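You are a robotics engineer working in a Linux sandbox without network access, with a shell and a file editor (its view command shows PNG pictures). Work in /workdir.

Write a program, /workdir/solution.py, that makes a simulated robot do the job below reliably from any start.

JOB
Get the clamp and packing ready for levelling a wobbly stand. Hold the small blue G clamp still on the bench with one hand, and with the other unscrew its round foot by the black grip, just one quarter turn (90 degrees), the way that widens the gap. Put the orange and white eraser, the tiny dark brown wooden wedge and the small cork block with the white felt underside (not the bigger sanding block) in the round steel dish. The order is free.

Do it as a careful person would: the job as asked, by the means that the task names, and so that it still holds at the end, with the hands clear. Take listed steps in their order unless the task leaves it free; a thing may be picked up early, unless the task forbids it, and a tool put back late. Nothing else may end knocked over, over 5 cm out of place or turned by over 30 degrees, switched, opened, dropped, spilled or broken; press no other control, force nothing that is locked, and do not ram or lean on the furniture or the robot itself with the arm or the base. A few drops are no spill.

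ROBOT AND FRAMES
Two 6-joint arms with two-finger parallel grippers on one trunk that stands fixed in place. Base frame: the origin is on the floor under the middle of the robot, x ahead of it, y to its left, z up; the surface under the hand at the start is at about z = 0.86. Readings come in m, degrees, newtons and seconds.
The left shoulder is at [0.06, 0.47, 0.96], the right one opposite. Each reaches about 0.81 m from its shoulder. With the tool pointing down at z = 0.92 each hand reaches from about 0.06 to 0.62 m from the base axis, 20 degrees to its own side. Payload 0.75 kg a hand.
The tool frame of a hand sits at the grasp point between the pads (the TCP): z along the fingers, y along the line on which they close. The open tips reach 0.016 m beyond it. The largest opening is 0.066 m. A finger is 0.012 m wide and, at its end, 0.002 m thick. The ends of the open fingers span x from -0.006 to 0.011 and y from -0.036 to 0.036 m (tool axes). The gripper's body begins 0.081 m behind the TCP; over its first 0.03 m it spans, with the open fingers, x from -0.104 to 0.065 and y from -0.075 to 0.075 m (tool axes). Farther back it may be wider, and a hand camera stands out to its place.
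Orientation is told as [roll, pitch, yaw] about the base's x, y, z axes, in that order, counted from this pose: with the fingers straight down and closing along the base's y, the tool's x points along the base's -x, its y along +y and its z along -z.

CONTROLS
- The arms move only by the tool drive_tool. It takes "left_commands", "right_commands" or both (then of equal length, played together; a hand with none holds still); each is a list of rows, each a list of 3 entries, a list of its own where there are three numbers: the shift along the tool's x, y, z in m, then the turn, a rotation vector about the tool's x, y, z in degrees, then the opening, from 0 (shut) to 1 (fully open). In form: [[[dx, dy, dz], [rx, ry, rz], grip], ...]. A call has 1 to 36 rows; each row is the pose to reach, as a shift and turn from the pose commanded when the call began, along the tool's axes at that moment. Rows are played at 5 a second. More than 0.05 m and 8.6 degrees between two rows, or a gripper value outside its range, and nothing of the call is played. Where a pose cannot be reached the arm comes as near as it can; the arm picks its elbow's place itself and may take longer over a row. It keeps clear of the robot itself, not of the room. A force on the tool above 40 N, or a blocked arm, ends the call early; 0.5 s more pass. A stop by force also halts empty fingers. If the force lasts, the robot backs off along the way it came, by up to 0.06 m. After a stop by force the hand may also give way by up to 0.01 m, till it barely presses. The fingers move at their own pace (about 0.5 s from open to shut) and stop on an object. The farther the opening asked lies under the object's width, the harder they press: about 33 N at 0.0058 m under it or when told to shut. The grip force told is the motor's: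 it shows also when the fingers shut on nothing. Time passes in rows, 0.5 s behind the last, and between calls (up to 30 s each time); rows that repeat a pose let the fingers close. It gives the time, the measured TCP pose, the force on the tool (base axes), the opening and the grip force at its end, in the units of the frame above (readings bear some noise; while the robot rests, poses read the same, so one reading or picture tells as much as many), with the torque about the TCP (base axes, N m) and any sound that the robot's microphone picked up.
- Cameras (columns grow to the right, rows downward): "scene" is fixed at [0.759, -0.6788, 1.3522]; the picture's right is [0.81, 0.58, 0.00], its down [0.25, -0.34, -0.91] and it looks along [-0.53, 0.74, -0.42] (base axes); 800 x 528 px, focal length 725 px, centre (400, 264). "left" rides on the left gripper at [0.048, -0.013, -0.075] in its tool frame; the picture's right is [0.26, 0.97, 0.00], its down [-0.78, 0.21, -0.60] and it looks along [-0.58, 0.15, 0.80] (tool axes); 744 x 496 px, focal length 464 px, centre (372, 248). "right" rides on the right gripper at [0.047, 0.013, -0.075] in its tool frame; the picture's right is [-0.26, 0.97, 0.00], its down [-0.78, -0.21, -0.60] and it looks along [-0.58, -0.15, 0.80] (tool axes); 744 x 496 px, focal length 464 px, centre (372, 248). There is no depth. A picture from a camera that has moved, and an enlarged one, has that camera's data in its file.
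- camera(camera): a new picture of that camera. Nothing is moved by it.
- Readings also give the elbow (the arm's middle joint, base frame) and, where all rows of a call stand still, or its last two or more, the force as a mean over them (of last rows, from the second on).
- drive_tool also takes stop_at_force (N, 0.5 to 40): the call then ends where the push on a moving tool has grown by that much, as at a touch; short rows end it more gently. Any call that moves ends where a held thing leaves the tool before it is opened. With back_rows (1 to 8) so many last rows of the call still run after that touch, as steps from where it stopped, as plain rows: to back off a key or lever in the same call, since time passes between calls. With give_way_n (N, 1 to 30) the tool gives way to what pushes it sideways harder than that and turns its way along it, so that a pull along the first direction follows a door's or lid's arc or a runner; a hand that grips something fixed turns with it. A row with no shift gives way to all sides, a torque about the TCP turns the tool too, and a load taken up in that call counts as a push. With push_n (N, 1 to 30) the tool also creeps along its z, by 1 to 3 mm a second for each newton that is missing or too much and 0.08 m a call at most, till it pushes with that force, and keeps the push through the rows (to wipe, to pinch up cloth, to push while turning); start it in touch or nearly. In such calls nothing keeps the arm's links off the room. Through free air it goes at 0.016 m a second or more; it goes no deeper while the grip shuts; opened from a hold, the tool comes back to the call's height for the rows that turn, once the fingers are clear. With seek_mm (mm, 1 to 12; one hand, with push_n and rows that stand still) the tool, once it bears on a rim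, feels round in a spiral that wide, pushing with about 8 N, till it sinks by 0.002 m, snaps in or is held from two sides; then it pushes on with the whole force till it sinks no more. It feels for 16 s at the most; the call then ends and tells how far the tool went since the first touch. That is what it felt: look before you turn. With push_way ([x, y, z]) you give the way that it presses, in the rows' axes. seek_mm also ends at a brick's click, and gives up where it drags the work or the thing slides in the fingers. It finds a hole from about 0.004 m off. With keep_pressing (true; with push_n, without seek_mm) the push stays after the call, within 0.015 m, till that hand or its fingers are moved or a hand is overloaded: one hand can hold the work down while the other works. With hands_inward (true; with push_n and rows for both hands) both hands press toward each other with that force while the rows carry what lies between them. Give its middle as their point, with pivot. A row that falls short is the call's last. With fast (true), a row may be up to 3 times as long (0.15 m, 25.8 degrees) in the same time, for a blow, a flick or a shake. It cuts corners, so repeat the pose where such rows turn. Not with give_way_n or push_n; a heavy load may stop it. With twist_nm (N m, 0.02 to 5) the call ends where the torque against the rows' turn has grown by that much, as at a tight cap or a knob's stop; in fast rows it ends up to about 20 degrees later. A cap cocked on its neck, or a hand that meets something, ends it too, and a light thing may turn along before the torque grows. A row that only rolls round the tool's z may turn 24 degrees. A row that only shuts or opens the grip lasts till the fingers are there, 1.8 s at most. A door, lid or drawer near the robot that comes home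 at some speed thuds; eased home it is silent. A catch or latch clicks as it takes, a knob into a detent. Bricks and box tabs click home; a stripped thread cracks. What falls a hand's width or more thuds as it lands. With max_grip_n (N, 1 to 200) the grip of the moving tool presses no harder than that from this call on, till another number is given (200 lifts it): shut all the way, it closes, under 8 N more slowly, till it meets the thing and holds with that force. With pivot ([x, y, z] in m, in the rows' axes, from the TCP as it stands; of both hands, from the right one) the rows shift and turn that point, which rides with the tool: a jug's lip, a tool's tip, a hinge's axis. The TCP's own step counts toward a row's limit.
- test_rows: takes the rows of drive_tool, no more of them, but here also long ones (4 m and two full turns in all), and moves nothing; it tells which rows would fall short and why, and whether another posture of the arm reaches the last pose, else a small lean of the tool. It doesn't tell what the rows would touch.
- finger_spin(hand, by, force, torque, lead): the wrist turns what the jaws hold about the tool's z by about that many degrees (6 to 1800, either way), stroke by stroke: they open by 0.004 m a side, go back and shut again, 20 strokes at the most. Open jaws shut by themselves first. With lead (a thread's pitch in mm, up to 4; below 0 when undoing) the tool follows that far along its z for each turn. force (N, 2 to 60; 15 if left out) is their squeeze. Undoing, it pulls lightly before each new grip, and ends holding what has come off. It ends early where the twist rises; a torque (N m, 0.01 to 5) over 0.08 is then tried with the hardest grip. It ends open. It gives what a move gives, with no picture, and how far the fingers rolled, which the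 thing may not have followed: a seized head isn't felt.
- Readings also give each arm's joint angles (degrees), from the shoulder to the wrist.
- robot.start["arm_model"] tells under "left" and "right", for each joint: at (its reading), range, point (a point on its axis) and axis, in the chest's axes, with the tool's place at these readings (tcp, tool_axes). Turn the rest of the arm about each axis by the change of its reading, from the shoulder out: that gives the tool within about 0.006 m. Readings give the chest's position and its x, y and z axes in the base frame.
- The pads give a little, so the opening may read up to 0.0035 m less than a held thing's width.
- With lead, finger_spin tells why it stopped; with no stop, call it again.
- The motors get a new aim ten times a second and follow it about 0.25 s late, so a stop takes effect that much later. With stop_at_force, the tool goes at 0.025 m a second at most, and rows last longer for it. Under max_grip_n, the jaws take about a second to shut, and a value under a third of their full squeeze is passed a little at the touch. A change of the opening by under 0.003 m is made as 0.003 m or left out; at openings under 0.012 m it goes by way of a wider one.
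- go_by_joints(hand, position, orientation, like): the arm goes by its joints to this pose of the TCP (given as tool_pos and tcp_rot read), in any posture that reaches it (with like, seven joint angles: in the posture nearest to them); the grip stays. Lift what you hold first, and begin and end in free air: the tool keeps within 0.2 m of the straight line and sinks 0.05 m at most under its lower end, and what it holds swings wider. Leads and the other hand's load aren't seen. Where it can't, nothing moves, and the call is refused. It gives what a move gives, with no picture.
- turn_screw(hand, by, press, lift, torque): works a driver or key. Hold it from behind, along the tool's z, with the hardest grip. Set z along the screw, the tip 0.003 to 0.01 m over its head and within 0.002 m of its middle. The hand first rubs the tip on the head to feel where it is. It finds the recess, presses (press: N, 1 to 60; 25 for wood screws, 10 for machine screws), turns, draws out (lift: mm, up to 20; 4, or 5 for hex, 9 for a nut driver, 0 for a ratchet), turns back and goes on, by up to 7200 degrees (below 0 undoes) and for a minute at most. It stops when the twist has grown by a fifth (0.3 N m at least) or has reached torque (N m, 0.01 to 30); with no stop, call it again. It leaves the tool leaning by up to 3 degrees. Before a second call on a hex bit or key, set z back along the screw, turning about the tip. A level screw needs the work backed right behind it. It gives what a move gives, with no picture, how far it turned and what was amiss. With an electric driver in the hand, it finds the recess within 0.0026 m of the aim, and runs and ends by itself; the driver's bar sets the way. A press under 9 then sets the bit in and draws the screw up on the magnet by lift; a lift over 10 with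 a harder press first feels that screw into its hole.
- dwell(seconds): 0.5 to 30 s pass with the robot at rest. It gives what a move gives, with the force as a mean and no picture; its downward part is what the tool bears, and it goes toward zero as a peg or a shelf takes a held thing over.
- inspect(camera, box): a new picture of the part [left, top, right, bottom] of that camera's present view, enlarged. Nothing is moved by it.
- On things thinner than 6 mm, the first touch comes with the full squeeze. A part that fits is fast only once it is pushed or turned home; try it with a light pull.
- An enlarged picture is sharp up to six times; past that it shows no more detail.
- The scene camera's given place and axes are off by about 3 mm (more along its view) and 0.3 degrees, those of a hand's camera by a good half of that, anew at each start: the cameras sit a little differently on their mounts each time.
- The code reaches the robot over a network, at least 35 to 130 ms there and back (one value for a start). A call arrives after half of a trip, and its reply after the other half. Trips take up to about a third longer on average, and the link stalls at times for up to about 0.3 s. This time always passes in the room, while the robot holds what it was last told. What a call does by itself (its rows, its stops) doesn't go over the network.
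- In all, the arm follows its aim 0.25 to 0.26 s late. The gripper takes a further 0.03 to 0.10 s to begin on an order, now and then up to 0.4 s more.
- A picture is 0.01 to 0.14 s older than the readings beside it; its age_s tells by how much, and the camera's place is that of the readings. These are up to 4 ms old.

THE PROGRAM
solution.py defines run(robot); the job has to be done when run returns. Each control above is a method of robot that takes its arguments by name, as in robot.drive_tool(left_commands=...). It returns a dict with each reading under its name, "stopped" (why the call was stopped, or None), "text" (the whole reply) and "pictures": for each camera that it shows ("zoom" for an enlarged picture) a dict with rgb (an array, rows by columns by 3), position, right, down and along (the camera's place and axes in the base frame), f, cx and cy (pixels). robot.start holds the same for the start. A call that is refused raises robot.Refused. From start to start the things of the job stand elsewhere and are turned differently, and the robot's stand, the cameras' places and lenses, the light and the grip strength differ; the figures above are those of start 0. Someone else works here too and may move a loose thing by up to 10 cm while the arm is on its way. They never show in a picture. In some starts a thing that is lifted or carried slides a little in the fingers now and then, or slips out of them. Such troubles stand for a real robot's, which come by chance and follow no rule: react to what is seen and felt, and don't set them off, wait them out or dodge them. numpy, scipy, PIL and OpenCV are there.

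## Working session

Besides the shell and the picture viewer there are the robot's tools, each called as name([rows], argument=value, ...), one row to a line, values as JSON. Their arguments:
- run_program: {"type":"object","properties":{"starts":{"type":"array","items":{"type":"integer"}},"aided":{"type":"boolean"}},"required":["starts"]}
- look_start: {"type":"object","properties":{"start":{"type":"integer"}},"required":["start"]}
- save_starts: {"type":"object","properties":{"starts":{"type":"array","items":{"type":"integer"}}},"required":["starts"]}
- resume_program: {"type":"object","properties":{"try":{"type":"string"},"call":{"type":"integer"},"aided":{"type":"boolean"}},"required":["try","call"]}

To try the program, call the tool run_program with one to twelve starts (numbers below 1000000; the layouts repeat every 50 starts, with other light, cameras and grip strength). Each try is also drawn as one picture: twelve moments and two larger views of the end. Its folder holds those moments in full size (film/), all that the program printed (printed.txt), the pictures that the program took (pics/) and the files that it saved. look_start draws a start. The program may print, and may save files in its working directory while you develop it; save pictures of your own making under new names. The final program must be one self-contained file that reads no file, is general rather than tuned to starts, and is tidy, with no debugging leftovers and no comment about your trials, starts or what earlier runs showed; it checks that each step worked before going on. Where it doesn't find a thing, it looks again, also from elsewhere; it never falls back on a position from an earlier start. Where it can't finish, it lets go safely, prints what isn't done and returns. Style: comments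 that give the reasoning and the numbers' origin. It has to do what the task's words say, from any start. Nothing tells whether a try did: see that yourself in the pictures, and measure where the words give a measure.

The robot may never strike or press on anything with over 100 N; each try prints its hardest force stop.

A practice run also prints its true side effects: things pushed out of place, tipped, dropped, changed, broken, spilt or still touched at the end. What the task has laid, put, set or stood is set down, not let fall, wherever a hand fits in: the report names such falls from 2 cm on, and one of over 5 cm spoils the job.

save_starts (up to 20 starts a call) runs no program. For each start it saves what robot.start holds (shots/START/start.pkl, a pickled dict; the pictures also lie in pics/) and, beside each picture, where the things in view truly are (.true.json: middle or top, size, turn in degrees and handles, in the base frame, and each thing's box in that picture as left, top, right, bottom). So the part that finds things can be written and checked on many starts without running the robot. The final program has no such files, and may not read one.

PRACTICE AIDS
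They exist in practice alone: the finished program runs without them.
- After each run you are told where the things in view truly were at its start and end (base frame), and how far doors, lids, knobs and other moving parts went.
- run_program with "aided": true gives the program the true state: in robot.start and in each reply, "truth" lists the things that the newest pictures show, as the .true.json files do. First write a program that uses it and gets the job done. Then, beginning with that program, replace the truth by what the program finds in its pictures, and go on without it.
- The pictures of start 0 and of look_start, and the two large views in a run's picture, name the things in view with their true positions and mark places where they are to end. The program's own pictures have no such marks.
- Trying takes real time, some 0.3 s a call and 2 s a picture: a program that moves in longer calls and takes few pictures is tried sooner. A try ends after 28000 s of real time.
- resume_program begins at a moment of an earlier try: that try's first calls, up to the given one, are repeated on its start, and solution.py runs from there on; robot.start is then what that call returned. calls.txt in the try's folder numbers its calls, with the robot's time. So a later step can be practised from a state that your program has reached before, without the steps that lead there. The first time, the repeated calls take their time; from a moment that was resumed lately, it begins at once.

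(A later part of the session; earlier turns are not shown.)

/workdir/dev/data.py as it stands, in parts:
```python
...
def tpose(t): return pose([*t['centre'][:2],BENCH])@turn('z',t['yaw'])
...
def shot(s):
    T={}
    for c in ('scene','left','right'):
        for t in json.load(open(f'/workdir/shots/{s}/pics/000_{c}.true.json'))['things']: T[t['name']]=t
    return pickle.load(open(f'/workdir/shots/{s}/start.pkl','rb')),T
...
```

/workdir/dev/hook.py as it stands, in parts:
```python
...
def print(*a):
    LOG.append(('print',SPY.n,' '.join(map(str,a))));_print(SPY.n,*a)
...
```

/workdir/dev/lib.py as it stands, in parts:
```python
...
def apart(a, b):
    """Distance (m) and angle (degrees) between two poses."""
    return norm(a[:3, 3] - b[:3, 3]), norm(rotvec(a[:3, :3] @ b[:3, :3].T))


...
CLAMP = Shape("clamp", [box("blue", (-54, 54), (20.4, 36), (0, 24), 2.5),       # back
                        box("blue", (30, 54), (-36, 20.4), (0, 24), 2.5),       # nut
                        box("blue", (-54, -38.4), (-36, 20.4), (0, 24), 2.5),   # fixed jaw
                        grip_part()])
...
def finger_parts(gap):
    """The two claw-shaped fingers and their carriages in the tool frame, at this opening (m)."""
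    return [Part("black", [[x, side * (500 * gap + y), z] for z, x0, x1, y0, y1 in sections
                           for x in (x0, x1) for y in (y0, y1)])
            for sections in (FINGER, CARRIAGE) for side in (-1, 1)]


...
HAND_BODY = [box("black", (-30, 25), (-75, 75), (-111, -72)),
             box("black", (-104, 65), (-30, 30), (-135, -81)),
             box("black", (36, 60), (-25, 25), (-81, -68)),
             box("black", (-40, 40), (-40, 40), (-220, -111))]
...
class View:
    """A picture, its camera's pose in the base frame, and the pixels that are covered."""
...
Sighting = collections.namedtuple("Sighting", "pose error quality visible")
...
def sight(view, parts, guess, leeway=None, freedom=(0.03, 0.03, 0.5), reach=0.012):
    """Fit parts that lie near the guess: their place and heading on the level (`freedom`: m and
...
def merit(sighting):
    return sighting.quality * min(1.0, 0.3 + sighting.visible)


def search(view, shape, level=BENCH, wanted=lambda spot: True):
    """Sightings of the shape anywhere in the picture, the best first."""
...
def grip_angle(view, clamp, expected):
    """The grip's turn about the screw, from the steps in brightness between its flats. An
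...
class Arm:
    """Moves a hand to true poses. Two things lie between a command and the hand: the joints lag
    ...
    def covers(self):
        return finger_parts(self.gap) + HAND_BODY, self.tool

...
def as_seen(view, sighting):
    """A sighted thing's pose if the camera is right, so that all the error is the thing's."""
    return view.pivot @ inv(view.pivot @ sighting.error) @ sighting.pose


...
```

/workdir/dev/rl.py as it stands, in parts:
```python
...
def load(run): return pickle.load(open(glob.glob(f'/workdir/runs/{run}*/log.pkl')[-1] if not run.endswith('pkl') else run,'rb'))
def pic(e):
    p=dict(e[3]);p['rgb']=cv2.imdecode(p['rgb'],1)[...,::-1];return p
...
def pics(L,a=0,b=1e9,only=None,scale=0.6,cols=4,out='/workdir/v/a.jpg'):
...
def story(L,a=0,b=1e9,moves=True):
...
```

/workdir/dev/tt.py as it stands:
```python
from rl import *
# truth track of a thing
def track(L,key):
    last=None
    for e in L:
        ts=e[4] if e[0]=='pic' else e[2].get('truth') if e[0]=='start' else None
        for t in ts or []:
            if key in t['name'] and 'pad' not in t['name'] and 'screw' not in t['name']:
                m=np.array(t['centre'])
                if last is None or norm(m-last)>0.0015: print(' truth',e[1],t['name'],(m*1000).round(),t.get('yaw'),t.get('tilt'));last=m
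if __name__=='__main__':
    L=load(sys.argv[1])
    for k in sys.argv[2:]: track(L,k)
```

```bash
cd /workdir/dev && python - <<'E'
from tt import *
for f in sorted(glob.glob('/workdir/runs/0[01][0-9]_start*/log.pkl')):
    if f.split('/')[-2][:3] not in('011','015'): continue
    L=pickle.load(open(f,'rb'));T=tpose(next(t for t in L[0][2]['truth'] if t['name']=='small G clamp'))
    first=max((Sighting(*e[2]['s']) for e in L if e[0]=='sight' and e[1]==0 and e[2]['mat']=='blue'),key=merit,default=None)
    hold=next(e for e in L if e[0]=='plan_hold')[2]['pose']
    an=[(round(e[2]['angle']-e[2]['truth'],1) if e[2]['angle'] is not None else None) for e in L if e[0]=='grip_angle']
    end=[e[2]['truth'] for e in L if e[0]=='grip_angle'][-1:]
    print(f.split('/')[-2],'scene %.2f %s %.0f'%(merit(first),((first.pose-T)[:2,3]*1000).round(),apart(first.pose,T)[1]),'| hand %s %.0f'%(((hold-T)[:2,3]*1000).round(),apart(hold,T)[1]),'| angle errs',[None if a is None else float(a) for a in an],end)
for s in range(35):
    st,T=shot(s)
    class R: start=st
    A=[Arm(R,h) for h in('left','right')];v=View(st['pictures']['scene'],[],[a.covers() for a in A]);f=search(v,CLAMP)
    t=tpose(T['small G clamp']);print(s,'%.2f %.0fmm %.0f'%(merit(f[0]),apart(f[0].pose,t)[0]*1000,apart(f[0].pose,t)[1]) if f else None,end=' | ')
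E
```

```text
011_start10 scene 0.65 [-7.  7.] 0 | hand [ 5. -5.] 4 | angle errs [] []
011_start11 scene 0.66 [-6.  6.] 1 | hand [-4.  0.] 3 | angle errs [2.7, 1.0, 0.1, -0.2, 1.9, -0.3] [90.7]
011_start12 scene 0.72 [ 3. -7.] 0 | hand [  6. -11.] 1 | angle errs [3.9, 3.4, 4.6, 2.1, 2.2, 5.8, 2.6, 0.6] [92.2]
011_start14 scene 0.59 [ 2. -6.] 1 | hand [-7. -8.] 0 | angle errs [1.7, 1.6, -2.1, -0.8, -0.8] [92.3]
011_start16 scene 0.56 [-9. -0.] 0 | hand [1. 1.] 0 | angle errs [3.2, 2.2, -0.3, -0.5, 0.1, -0.6] [94.2]
011_start17 scene 0.47 [-5.  1.] 0 | hand [ 1. -6.] 1 | angle errs [0.3, -0.1, -0.2, 1.4, 0.4, -0.7] [90.7]
011_start4 scene 0.78 [-5.  4.] 1 | hand [10. -2.] 2 | angle errs [-1.0, 0.2, 0.1, 0.0, -0.1, -1.2] [89.4]
011_start6 scene 0.63 [9. 0.] 0 | hand [-3.  1.] 1 | angle errs [-1.1, -0.6, 0.2, 0.1, -0.7] [92.3]
011_start7 scene 0.60 [0. 7.] 4 | hand [6. 5.] 3 | angle errs [-0.4, -0.3, -1.5, -0.9, -1.3] [90.9]
011_start9 scene 0.87 [-4.  2.] 0 | hand [ 1. -8.] 1 | angle errs [-0.3, -0.0, 0.4, 0.4, -0.1] [90.6]
015_start10 scene 0.65 [-7.  7.] 0 | hand [ 4. -3.] 4 | angle errs [4.0, 1.0, -0.7, -0.2, -0.1, -1.6] [94.2]
015_start12 scene 0.71 [ 3. -7.] 0 | hand [ 8. -9.] 1 | angle errs [3.9, 0.7, 0.2, -1.5, 0.2, -0.7] [95.1]
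015_start16 scene 0.48 [-8. -0.] 0 | hand [-61.  -4.] 18 | angle errs [3.4, 0.8, -0.7, -0.7, -0.6, -1.0] [94.2]
015_start22 scene 0.79 [-4. -4.] 0 | hand [5. 5.] 5 | angle errs [-1.3, -0.6, -0.7, -0.6, -0.3] [89.8]
015_start23 scene 0.62 [2. 2.] 0 | hand [ 0. -7.] 2 | angle errs [-1.2, -1.6, -0.8, -0.3, 0.1] [88.1]
015_start24 scene 0.41 [10. -2.] 0 | hand [-3. -7.] 2 | angle errs [-2.7, -1.9, 0.1, 0.0, -0.3] [87.7]
015_start25 scene 0.85 [6. 1.] 0 | hand [ 2. 10.] 3 | angle errs [0.6, 0.8, -2.1, 0.0, -0.2] [89.9]
015_start26 scene 0.77 [0. 8.] 0 | hand [3. 5.] 0 | angle errs [1.6, 0.3, -2.1, -1.0, -0.5, -1.8] [92.0]
015_start27 scene 0.36 [ 5. -2.] 0 | hand [ 2. -2.] 1 | angle errs [2.2, 2.5, 0.8, 1.8, 0.2, 0.1] [91.7]
015_start29 scene 0.68 [ 9. -1.] 1 | hand [ 3. -1.] 5 | angle errs [-0.4, -0.6, -0.8, -0.5, -0.5] [92.6]
015_start6 scene 0.57 [10.  2.] 1 | hand [-2.  1.] 1 | angle errs [-1.1, 0.7, -0.8, 0.5, 0.0] [89.0]
015_start7 scene 0.63 [1. 8.] 0 | hand [6. 5.] 3 | angle errs [-0.8, -1.0, -1.9, -1.6, -1.8] [90.9]
0 0.75 5mm 0 | 1 0.66 11mm 0 | 2 0.65 12mm 0 | 3 0.59 2mm 0 | 4 0.80 7mm 1 | 5 0.47 8mm 0 | 6 0.57 10mm 1 | 7 0.63 8mm 0 | 8 0.72 3mm 0 | 9 0.73 3mm 0 | 10 0.65 10mm 0 | 11 0.59 8mm 0 | 12 0.71 7mm 0 | 13 0.78 17mm 0 | 14 0.52 6mm 1 | 15 0.68 7mm 2 | 16 0.48 8mm 0 | 17 0.35 6mm 1 | 18 0.75 4mm 1 | 19 0.97 6mm 0 | 20 0.61 5mm 0 | 21 0.61 28mm 1 | 22 0.79 6mm 0 | 23 0.62 3mm 0 | 24 0.41 11mm 0 | 25 0.85 6mm 0 | 26 0.77 8mm 0 | 27 0.36 5mm 0 | 28 0.82 3mm 1 | 29 0.68 9mm 1 | 30 0.55 4mm 1 | 31 0.83 5mm 0 | 32 0.78 5mm 1 | 33 0.46 6mm 0 | 34 0.39 7mm 2 | 
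```

```bash
cd /workdir/dev && cat > t_ang.py <<'E'
from tt import *
R_=[]
for f in sorted(glob.glob('/workdir/runs/015_start*/log.pkl')+glob.glob('/workdir/runs/011_start*/log.pkl')):
    L=pickle.load(open(f,'rb'));G=[e for e in L if e[0]=='grip_angle']
    if not G: continue
    class R: start=L[0][2]
    a=Arm(R,'right');row=[]
    for g in (G[0],G[-1]):
        e=next(x for x in L if x[0]=='pic' and x[1]==g[1]);p=pic(e);s0=next(x for x in L if x[0]=='sight' and x[1]==g[1])[2]
        tool=s0['pivot'];cl=g[2]['clamp'];out=[]
        left=[x for x in L if x[0]=='follow' and x[1]<g[1] and x[2]['arm']=='left'][-1][2]['tool']
        for it in range(4):
            v=View(p,[],[(finger_parts(0.066),tool),(finger_parts(0.0156)+HAND_BODY,left)],tool,a.mount)
            s=sight(v,CLAMP.parts,cl);ch=cl@inv(as_seen(v,s));tool=ch@tool;v.camera,v.pivot=ch@v.camera,ch@v.pivot
            an=grip_angle(v,cl,g[2]['truth']);out.append(np.nan if an is None else an-g[2]['truth'])
        row+=out
    R_.append(row);print(f.split('/')[-2],np.round(row,1),'%.2f %.2f'%(s.quality,s.visible))
R_=np.array(R_);print(np.sqrt(np.nanmean(R_**2,0)),np.sqrt(np.nanmean((R_[:,:4]-R_[:,4:])**2,0)))
E
python t_ang.py; python -c "
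from tt import *
for r in ('015_start25','015_start26'):
    L=load(r);print(r);story(L,56,172 if '25' in r else 110,moves=False);track(L,'eraser');track(L,'wedge');track(L,'cork')
" | cut -c1-170
```

```text
011_start11 [ 3.1  2.5  2.2  1.9  0.9 -0.4 -1.1 -1.4] 0.80 0.91
011_start12 [ 4.2  2.5  1.3  0.6  0.1 -0.1 -0.2 -0.3] 0.80 0.94
011_start14 [ 2.3  1.1  0.4 -0.  -0.5 -1.3 -1.9 -2.2] 0.79 0.91
011_start16 [ 2.5  1.6  1.   0.6 -0.9 -1.5 -1.8 -1.9] 0.73 0.93
011_start17 [ 0.  -0.4 -0.5 -0.5 -0.9 -1.1 -1.2 -1.2] 0.81 0.93
011_start4 [-1.  -0.1  0.2  0.2 -1.1 -1.  -0.9 -0.9] 0.84 0.93
011_start6 [-1.  -0.8 -0.6 -0.5 -0.2 -0.3 -0.5 -0.6] 0.79 0.91
011_start7 [ 0.9  0.1  0.2  0.3 -1.7 -1.9 -2.  -2. ] 0.74 0.94
011_start9 [-0.5 -0.6 -0.7 -0.7 -0.6 -1.  -1.1 -1.2] 0.79 0.92
015_start10 [21.   4.1  5.   3.7 -1.5 -1.8 -1.9 -2. ] 0.77 0.91
015_start12 [ 4.1  2.3  1.1  0.4 -0.8 -0.8 -0.8 -0.7] 0.81 0.93
015_start16 [ 3.6  2.   0.6 -0.2 -1.  -1.4 -1.6 -1.7] 0.71 0.92
015_start22 [-0.9 -0.5 -0.3 -0.3 -0.1 -0.3 -0.4 -0.5] 0.82 0.92
015_start23 [-1.3 -0.8 -0.6 -0.5 -0.1  0.1  0.1  0.1] 0.77 0.89
015_start24 [-2.7 -2.3 -2.  -1.8 -0.2 -0.3 -0.4 -0.5] 0.74 0.93
015_start25 [ 0.6  1.   1.3  1.4 -0.4 -0.8 -1.1 -1.3] 0.80 0.93
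015_start26 [ 1.9  1.5  1.2  1.  -1.7 -1.9 -2.1 -2.1] 0.76 0.93
015_start27 [ 2.4  1.4  0.9  0.5  0.2 -0.3 -0.7 -0.9] 0.80 0.95
015_start29 [-0.3 -0.6 -0.8 -0.8 -0.  -0.1 -0.3 -0.4] 0.72 0.93
015_start6 [-1.1 -0.7 -0.5 -0.4  0.2 -0.2 -0.4 -0.6] 0.82 0.94
015_start7 [-3.6 -0.5 -0.3 -0.3 -1.8 -1.9 -1.9 -2. ] 0.73 0.94
[5.113 1.643 1.451 1.133 0.905 1.092 1.25  1.345] [5.489 2.369 2.318 2.077]
015_start25
57 STOP stops so far: 3, the hardest at 40 N | stopped in row 2 (left hand): the force on the tool passed its limit at 40 N (the readings are from after the stop); the co
58 STOP stops so far: 4, the hardest at 40 N | stopped (left hand): the force on the tool passed its limit at 40 N (the readings are from after the stop); the commanded p
61 in dish cork block {'merit': 0.0, 'due': 0.0, 'at': None}
61 in dish wedge {'merit': 1.17, 'due': 1.0, 'at': [590.0, 27.0, 874.0]}
61 in dish eraser {'merit': 0.55, 'due': 1.0, 'at': [562.0, -15.0, 874.0]}
65 place cork block {'cost': 5.74, 'lying': [536.0, -7.0, 874.0], 'dish': [554.0, 2.0, 860.0]}
67 in dish cork block {'merit': 0.0, 'due': 0.0, 'at': None}
67 in dish wedge {'merit': 1.15, 'due': 1.0, 'at': [591.0, 25.0, 874.0]}
67 in dish eraser {'merit': 0.6, 'due': 1.0, 'at': [561.0, -15.0, 873.0]}
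68 scene dish {'merit': 0.95, 'visible': 1.0, 'at': [556.0, 0.0, 860.0]}
71 r grip 61.0 -> 60.9 F 0.0 [8.9, 5.8, -4.8]
77 r grip 0.0 -> 43.9 F 30.4 [-3.7, -2.0, 3.6]
79 in hand cork block {'merit': 0.87, 'visible': 0.61, 'change': 1.4, 'angle': 1.11}
81 scene dish {'merit': 0.88, 'visible': 0.86, 'at': [556.0, 0.0, 860.0]}
82 in hand cork block {'merit': 0.85, 'visible': 0.6, 'change': 0.3, 'angle': 0.49}
82 place cork block {'cost': 5.3, 'lying': [536.0, -7.0, 874.0], 'dish': [554.0, 2.0, 860.0]}
91 the cork block has met something on its way down
95 r grip 52.9 -> 52.9 F 0.0 [0.8, 1.5, 2.0]
98 in dish cork block {'merit': 0.0, 'due': 0.0, 'at': None}
98 in dish wedge {'merit': 1.17, 'due': 1.0, 'at': [590.0, 7.0, 874.0]}
98 in dish eraser {'merit': 0.74, 'due': 1.0, 'at': [563.0, -28.0, 873.0]}
100 place cork block {'cost': 4.77, 'lying': [543.0, -16.0, 874.0], 'dish': [552.0, -16.0, 860.0]}
102 in dish cork block {'merit': 0.0, 'due': 0.0, 'at': None}
102 in dish wedge {'merit': 1.16, 'due': 1.0, 'at': [589.0, 7.0, 874.0]}
102 in dish eraser {'merit': 0.64, 'due': 1.0, 'at': [563.0, -28.0, 873.0]}
103 scene dish {'merit': 0.95, 'visible': 1.0, 'at': [555.0, -1.0, 860.0]}
106 r grip 61.0 -> 60.9 F 0.0 [13.8, 6.6, -0.2]
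114 r grip 0.0 -> 43.9 F 29.9 [-7.9, -5.1, 2.6]
116 in hand cork block {'merit': 0.84, 'visible': 0.61, 'change': 0.7, 'angle': 1.19}
118 scene dish {'merit': 0.82, 'visible': 0.9, 'at': [556.0, -2.0, 860.0]}
119 in hand cork block {'merit': 0.85, 'visible': 0.62, 'change': 0.3, 'angle': 0.62}
119 place cork block {'cost': 5.08, 'lying': [543.0, -16.0, 874.0], 'dish': [552.0, -16.0, 860.0]}
124 the cork block has met something on its way down
128 r grip 52.9 -> 52.9 F 0.1 [0.5, 0.5, 5.0]
132 in dish cork block {'merit': 0.0, 'due': 0.0, 'at': None}
132 in dish wedge {'merit': 1.07, 'due': 1.0, 'at': [590.0, 6.0, 874.0]}
132 in dish eraser {'merit': 0.64, 'due': 1.0, 'at': [569.0, -24.0, 873.0]}
134 place cork block {'cost': 5.05, 'lying': [525.0, -16.0, 874.0], 'dish': [552.0, -16.0, 860.0]}
136 in dish cork block {'merit': 0.0, 'due': 0.0, 'at': None}
136 in dish wedge {'merit': 0.89, 'due': 1.0, 'at': [592.0, 9.0, 873.0]}
136 in dish eraser {'merit': 0.84, 'due': 1.0, 'at': [568.0, -23.0, 873.0]}
137 scene dish {'merit': 0.92, 'visible': 1.0, 'at': [556.0, -2.0, 860.0]}
140 r grip 61.0 -> 60.9 F 0.0 [13.8, 6.0, 0.2]
144 r grip 0.0 -> 43.9 F 29.8 [-11.1, -5.7, 1.5]
146 in hand cork block {'merit': 0.84, 'visible': 0.62, 'change': 0.7, 'angle': 0.93}
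148 scene dish {'merit': 0.85, 'visible': 1.0, 'at': [557.0, 0.0, 860.0]}
149 in hand cork block {'merit': 0.81, 'visible': 0.61, 'change': 0.4, 'angle': 0.62}
149 place cork block {'cost': 5.3, 'lying': [525.0, -16.0, 874.0], 'dish': [552.0, -16.0, 860.0]}
151 down cork block {'at': [526.0, -15.0, 888.0]}
152 r grip 52.0 -> 51.9 F 0.1 [-3.5, -1.9, 3.4]
156 in dish cork block {'merit': 0.41, 'due': 1.0, 'at': [535.0, -17.0, 874.0]}
156 in dish wedge {'merit': 0.83, 'due': 1.0, 'at': [590.0, 7.0, 873.0]}
156 in dish eraser {'merit': 0.21, 'due': 1.0, 'at': [571.0, -23.0, 873.0]}
171 the eraser is nowhere to be seen
 truth 0 eraser [607. 169. 866.] 50.0 0
 truth 20 eraser [604. 174. 923.] 33.0 1
 truth 27 eraser [552. -23. 928.] -48.0 0
 truth 35 eraser [556. -27. 880.] -48.0 0
 truth 98 eraser [560. -22. 880.] -48.0 0
 truth 132 eraser [566. -18. 880.] -48.0 0
 truth 0 mahogany wedge [418. 387. 870.] 131.0 0
 truth 49 mahogany wedge [420. 383. 931.] 131.0 1
 truth 51 mahogany wedge [583.   8. 937.] 114.0 19
 truth 61 mahogany wedge [587.  13. 884.] 112.0 0
 truth 0 felt-faced cork rubbing block [ 477. -242.  876.] -152.0 0
 truth 79 felt-faced cork rubbing block [ 475. -241.  934.] -152.0 0
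 truth 81 felt-faced cork rubbing block [531. -21. 934.] -155.0 0
 truth 98 felt-faced cork rubbing block [ 479. -243.  876.] -151.0 0
 truth 116 felt-faced cork rubbing block [ 480. -244.  938.] -151.0 0
 truth 118 felt-faced cork rubbing block [541. -15. 935.] -155.0 1
 truth 132 felt-faced cork rubbing block [ 480. -245.  876.] -151.0 0
 truth 146 felt-faced cork rubbing block [ 482. -248.  937.] -152.0 1
 truth 148 felt-faced cork rubbing block [512. -21. 942.] -97.0 12
 truth 156 felt-faced cork rubbing block [527. -17. 898.] -103.0 12
015_start26
60 place cork block {'cost': 3.23, 'lying': [542.0, -28.0, 874.0], 'dish': [551.0, -55.0, 860.0]}
62 in dish cork block {'merit': 0.0, 'due': 0.0, 'at': None}
62 in dish wedge {'merit': 0.98, 'due': 1.0, 'at': [587.0, -36.0, 874.0]}
62 in dish eraser {'merit': 0.74, 'due': 1.0, 'at': [541.0, -83.0, 873.0]}
63 scene dish {'merit': 0.98, 'visible': 1.0, 'at': [547.0, -51.0, 860.0]}
66 r grip 61.0 -> 61.0 F 0.0 [9.0, 6.6, -0.5]
70 r grip 0.0 -> 43.8 F 33.1 [0.9, 0.6, 5.3]
72 in hand cork block {'merit': 0.89, 'visible': 0.59, 'change': 1.0, 'angle': 0.24}
74 scene dish {'merit': 0.94, 'visible': 0.83, 'at': [547.0, -51.0, 860.0]}
75 in hand cork block {'merit': 0.74, 'visible': 0.59, 'change': 0.1, 'angle': 0.28}
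75 place cork block {'cost': 3.47, 'lying': [542.0, -28.0, 874.0], 'dish': [551.0, -55.0, 860.0]}
77 down cork block {'at': [545.0, -24.0, 887.0]}
78 r grip 52.0 -> 51.7 F 0.0 [7.4, 9.5, 3.1]
81 in dish cork block {'merit': 0.51, 'due': 1.0, 'at': [549.0, -26.0, 875.0]}
81 in dish wedge {'merit': 0.8, 'due': 1.0, 'at': [590.0, -39.0, 873.0]}
81 in dish eraser {'merit': 0.37, 'due': 1.0, 'at': [543.0, -83.0, 873.0]}
87 l grip 31.6 -> 31.9 F 0.2 [11.5, -23.1, 2.2]
95 l grip 0.0 -> 15.7 F 32.8 [-4.5, 8.8, 2.2]
99 angle 1.5911950972951843 truth 0.0
99 grip {'expected': 0.0, 'angle': 1.59}
99 stroke {'by': 22.5, 'roll': -5.91, 'lean': 25.0, 'cost': 0.44}
102 r grip 31.0 -> 30.8 F 0.1 [14.4, 5.6, 0.1]
106 r grip 0.0 -> 19.2 F 33.3 [0.7, -1.5, 6.7]
108 r grip 28.1 -> 28.1 F 0.0 [12.1, 9.1, -3.3]
110 r grip 66.0 -> 66.0 F 0.1 [0.5, 0.8, 0.2]
 truth 0 eraser [639.  98. 866.] -17.0 0
 truth 19 eraser [641. 101. 924.] -17.0 0
 truth 21 eraser [535. -87. 934.] -26.0 20
 truth 30 eraser [540. -87. 880.] -27.0 0
 truth 0 mahogany wedge [405. 324. 870.] -38.0 0
 truth 44 mahogany wedge [404. 323. 931.] -39.0 0
 truth 46 mahogany wedge [569. -43. 938.] -72.0 24
 truth 54 mahogany wedge [586. -41. 884.] -70.0 0
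 truth 81 mahogany wedge [588. -41. 884.] -71.0 0
 truth 0 felt-faced cork rubbing block [ 315. -311.  876.] 21.0 0
 truth 72 felt-faced cork rubbing block [ 312. -312.  934.] 21.0 0
 truth 74 felt-faced cork rubbing block [539. -34. 947.] -2.0 14
 truth 81 felt-faced cork rubbing block [541. -32. 900.] -5.0 18
```

```bash
cd /workdir/dev && python - <<'E'
from tt import *
for f in sorted(glob.glob('/workdir/runs/015_start*/log.pkl')+glob.glob('/workdir/runs/011_start*/log.pkl')+glob.glob('/workdir/runs/010_start*/log.pkl')):
    L=pickle.load(open(f,'rb'));TT={t['name']:t for t in L[0][2]['truth']};o=[]
    for n in('eraser','mahogany wedge','felt-faced cork rubbing block'):
        first=max((Sighting(*e[2]['s']) for e in L if e[0]=='sight' and e[1]==0 and e[2]['mat']==SH[n].material),key=merit,default=None)
        o.append('%s %.2f %3.0f'%(n[:2],merit(first),apart(first.pose,tpose(TT[n]))[0]*1000) if first and n in TT else n[:2]+' none')
    print(f.split('/')[-2],' | '.join(o),'| costs',[(e[2][1][:2],round(e[3]['cost'],1)) for e in L if e[0]=='note' and e[2][0]=='place'][1::2])
L=load('015_start25');A=[];
pics(L,0,1e9,only=lambda e:e[1] in(9,35,61,67,82,98,156),scale=0.6,cols=4,out='/workdir/v/a.jpg')
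L=load('015_start26');pics(L,0,1e9,only=lambda e:e[1] in(30,54,62,75,81) or e[1]>190,scale=0.6,cols=4,out='/workdir/v/b.jpg')
import cv2
a,b=cv2.imread('/workdir/v/a.jpg'),cv2.imread('/workdir/v/b.jpg');w=max(a.shape[1],b.shape[1]);pad=lambda i:cv2.copyMakeBorder(i,0,0,0,w-i.shape[1],0);cv2.imwrite('/workdir/v/a.jpg',np.vstack([pad(a),pad(b)]))
E
```

```text
010_start1 er 0.51   7 | ma 0.95  15 | fe 0.82   9 | costs [('er', 1.6), ('we', 1.1), ('co', 0.7)]
010_start13 er 0.69  17 | ma 0.98  27 | fe 0.83  13 | costs [('er', 0.5), ('we', 0.5), ('co', -0.1)]
010_start15 er 0.34   6 | ma 0.96   6 | fe 0.96   7 | costs [('er', 3.3), ('we', 2.0), ('co', 0.6), ('co', 0.6), ('co', 0.8)]
010_start18 er 0.62   1 | ma 0.94  12 | fe 1.00   1 | costs [('er', 0.6), ('we', 0.6), ('co', 0.2)]
010_start2 er 0.90  13 | ma 0.88  14 | fe 0.68  12 | costs [('er', 1.0), ('we', 0.4), ('co', 0.4), ('co', 0.5)]
010_start20 er 0.50  11 | ma 0.93  11 | fe 0.47  16 | costs [('er', 0.5), ('we', 0.2), ('co', -0.1)]
010_start21 er 0.54  24 | ma 0.93  21 | fe 0.56  36 | costs [('er', 3.1), ('we', 1.8), ('co', 0.4), ('co', 1.6)]
010_start28 er 0.66   4 | ma 0.92   7 | fe 0.99   1 | costs [('er', 2.8), ('we', 1.9), ('co', 0.4)]
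010_start3 er 0.36   4 | ma 0.97   3 | fe 0.89   2 | costs [('er', 0.8), ('we', 0.6), ('co', 0.9), ('co', 0.6)]
010_start5 er 0.65   8 | ma 0.97   8 | fe 0.56 463 | costs [('er', 2.8), ('we', 2.0), ('we', 2.4), ('co', 2.1)]
011_start10 er 0.77  14 | ma 0.97  20 | fe 0.64  10 | costs [('er', 0.6), ('we', 0.2), ('co', 0.1)]
011_start11 er 0.31   9 | ma 0.98  14 | fe 0.67 633 | costs [('er', 0.0), ('we', -0.2), ('co', -0.2)]
011_start12 er none | ma 0.88  11 | fe 0.82  10 | costs [('er', 0.4), ('we', 0.8), ('co', 1.4)]
011_start14 er 0.44   5 | ma 0.99   5 | fe 0.81   7 | costs [('er', 0.2), ('we', -0.1), ('co', -0.2)]
011_start16 er 0.48   9 | ma 1.00  10 | fe 0.68   8 | costs [('er', 3.0), ('we', 1.1), ('co', 0.3)]
011_start17 er 0.35   2 | ma 0.92   9 | fe 0.76   3 | costs [('er', 1.7), ('we', 0.9), ('we', 0.5), ('co', 0.0)]
011_start4 er 0.77   8 | ma 0.93  11 | fe 0.99   4 | costs [('er', 1.1), ('we', 0.8), ('co', 1.0)]
011_start6 er 0.47  10 | ma 0.98   5 | fe 0.81  13 | costs [('er', 0.7), ('we', 1.5), ('we', 1.3), ('co', 1.0)]
011_start7 er 0.69   6 | ma 0.96   7 | fe 0.72   7 | costs [('er', 0.6), ('er', 0.5), ('we', -0.1), ('co', 0.5), ('we', 6.7)]
011_start9 er none | ma 0.96   3 | fe 0.63   5 | costs [('er', 2.6), ('we', 1.2), ('co', -0.1)]
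015_start10 er 0.77  12 | ma 0.95  19 | fe 0.81   9 | costs [('er', 0.5), ('we', 0.3), ('co', 0.3)]
015_start12 er none | ma 0.84  13 | fe 0.80  10 | costs [('er', 1.2), ('we', 2.0), ('co', 1.8)]
015_start16 er 0.63   9 | ma 1.00  11 | fe 0.63 636 | costs [('er', 0.2), ('we', -0.0), ('co', 0.1)]
015_start22 er 0.64   4 | ma 0.98   5 | fe 0.50  11 | costs [('er', 1.0), ('we', 1.1), ('co', 0.5)]
015_start23 er 0.60   4 | ma 0.82   4 | fe 0.63 656 | costs [('er', 0.3), ('we', -0.1), ('co', 0.4)]
015_start24 er 0.45  10 | ma 0.85  11 | fe 0.58   9 | costs [('er', 1.2), ('we', 1.1), ('co', 0.5)]
015_start25 er 0.48   6 | ma 0.92   5 | fe 0.28 439 | costs [('er', -0.1), ('we', 0.0), ('co', 5.3), ('co', 5.1), ('co', 5.3)]
015_start26 er 0.48  10 | ma 0.99   7 | fe 0.31 654 | costs [('er', 3.4), ('we', 3.9), ('co', 3.5)]
015_start27 er 0.83   6 | ma 0.96   6 | fe 0.58 595 | costs [('er', 3.3), ('we', 1.4), ('co', 0.7)]
015_start29 er 0.66  11 | ma 0.88  13 | fe 0.62   8 | costs [('er', 0.4), ('we', 0.0), ('co', 0.1)]
015_start6 er 0.54   9 | ma 0.96   5 | fe 0.71  13 | costs [('er', 0.3), ('we', -0.0), ('co', -0.1)]
015_start7 er 0.70   5 | ma 0.94   7 | fe 0.65   7 | costs [('er', 0.7), ('we', 0.9), ('co', 0.4)]
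```

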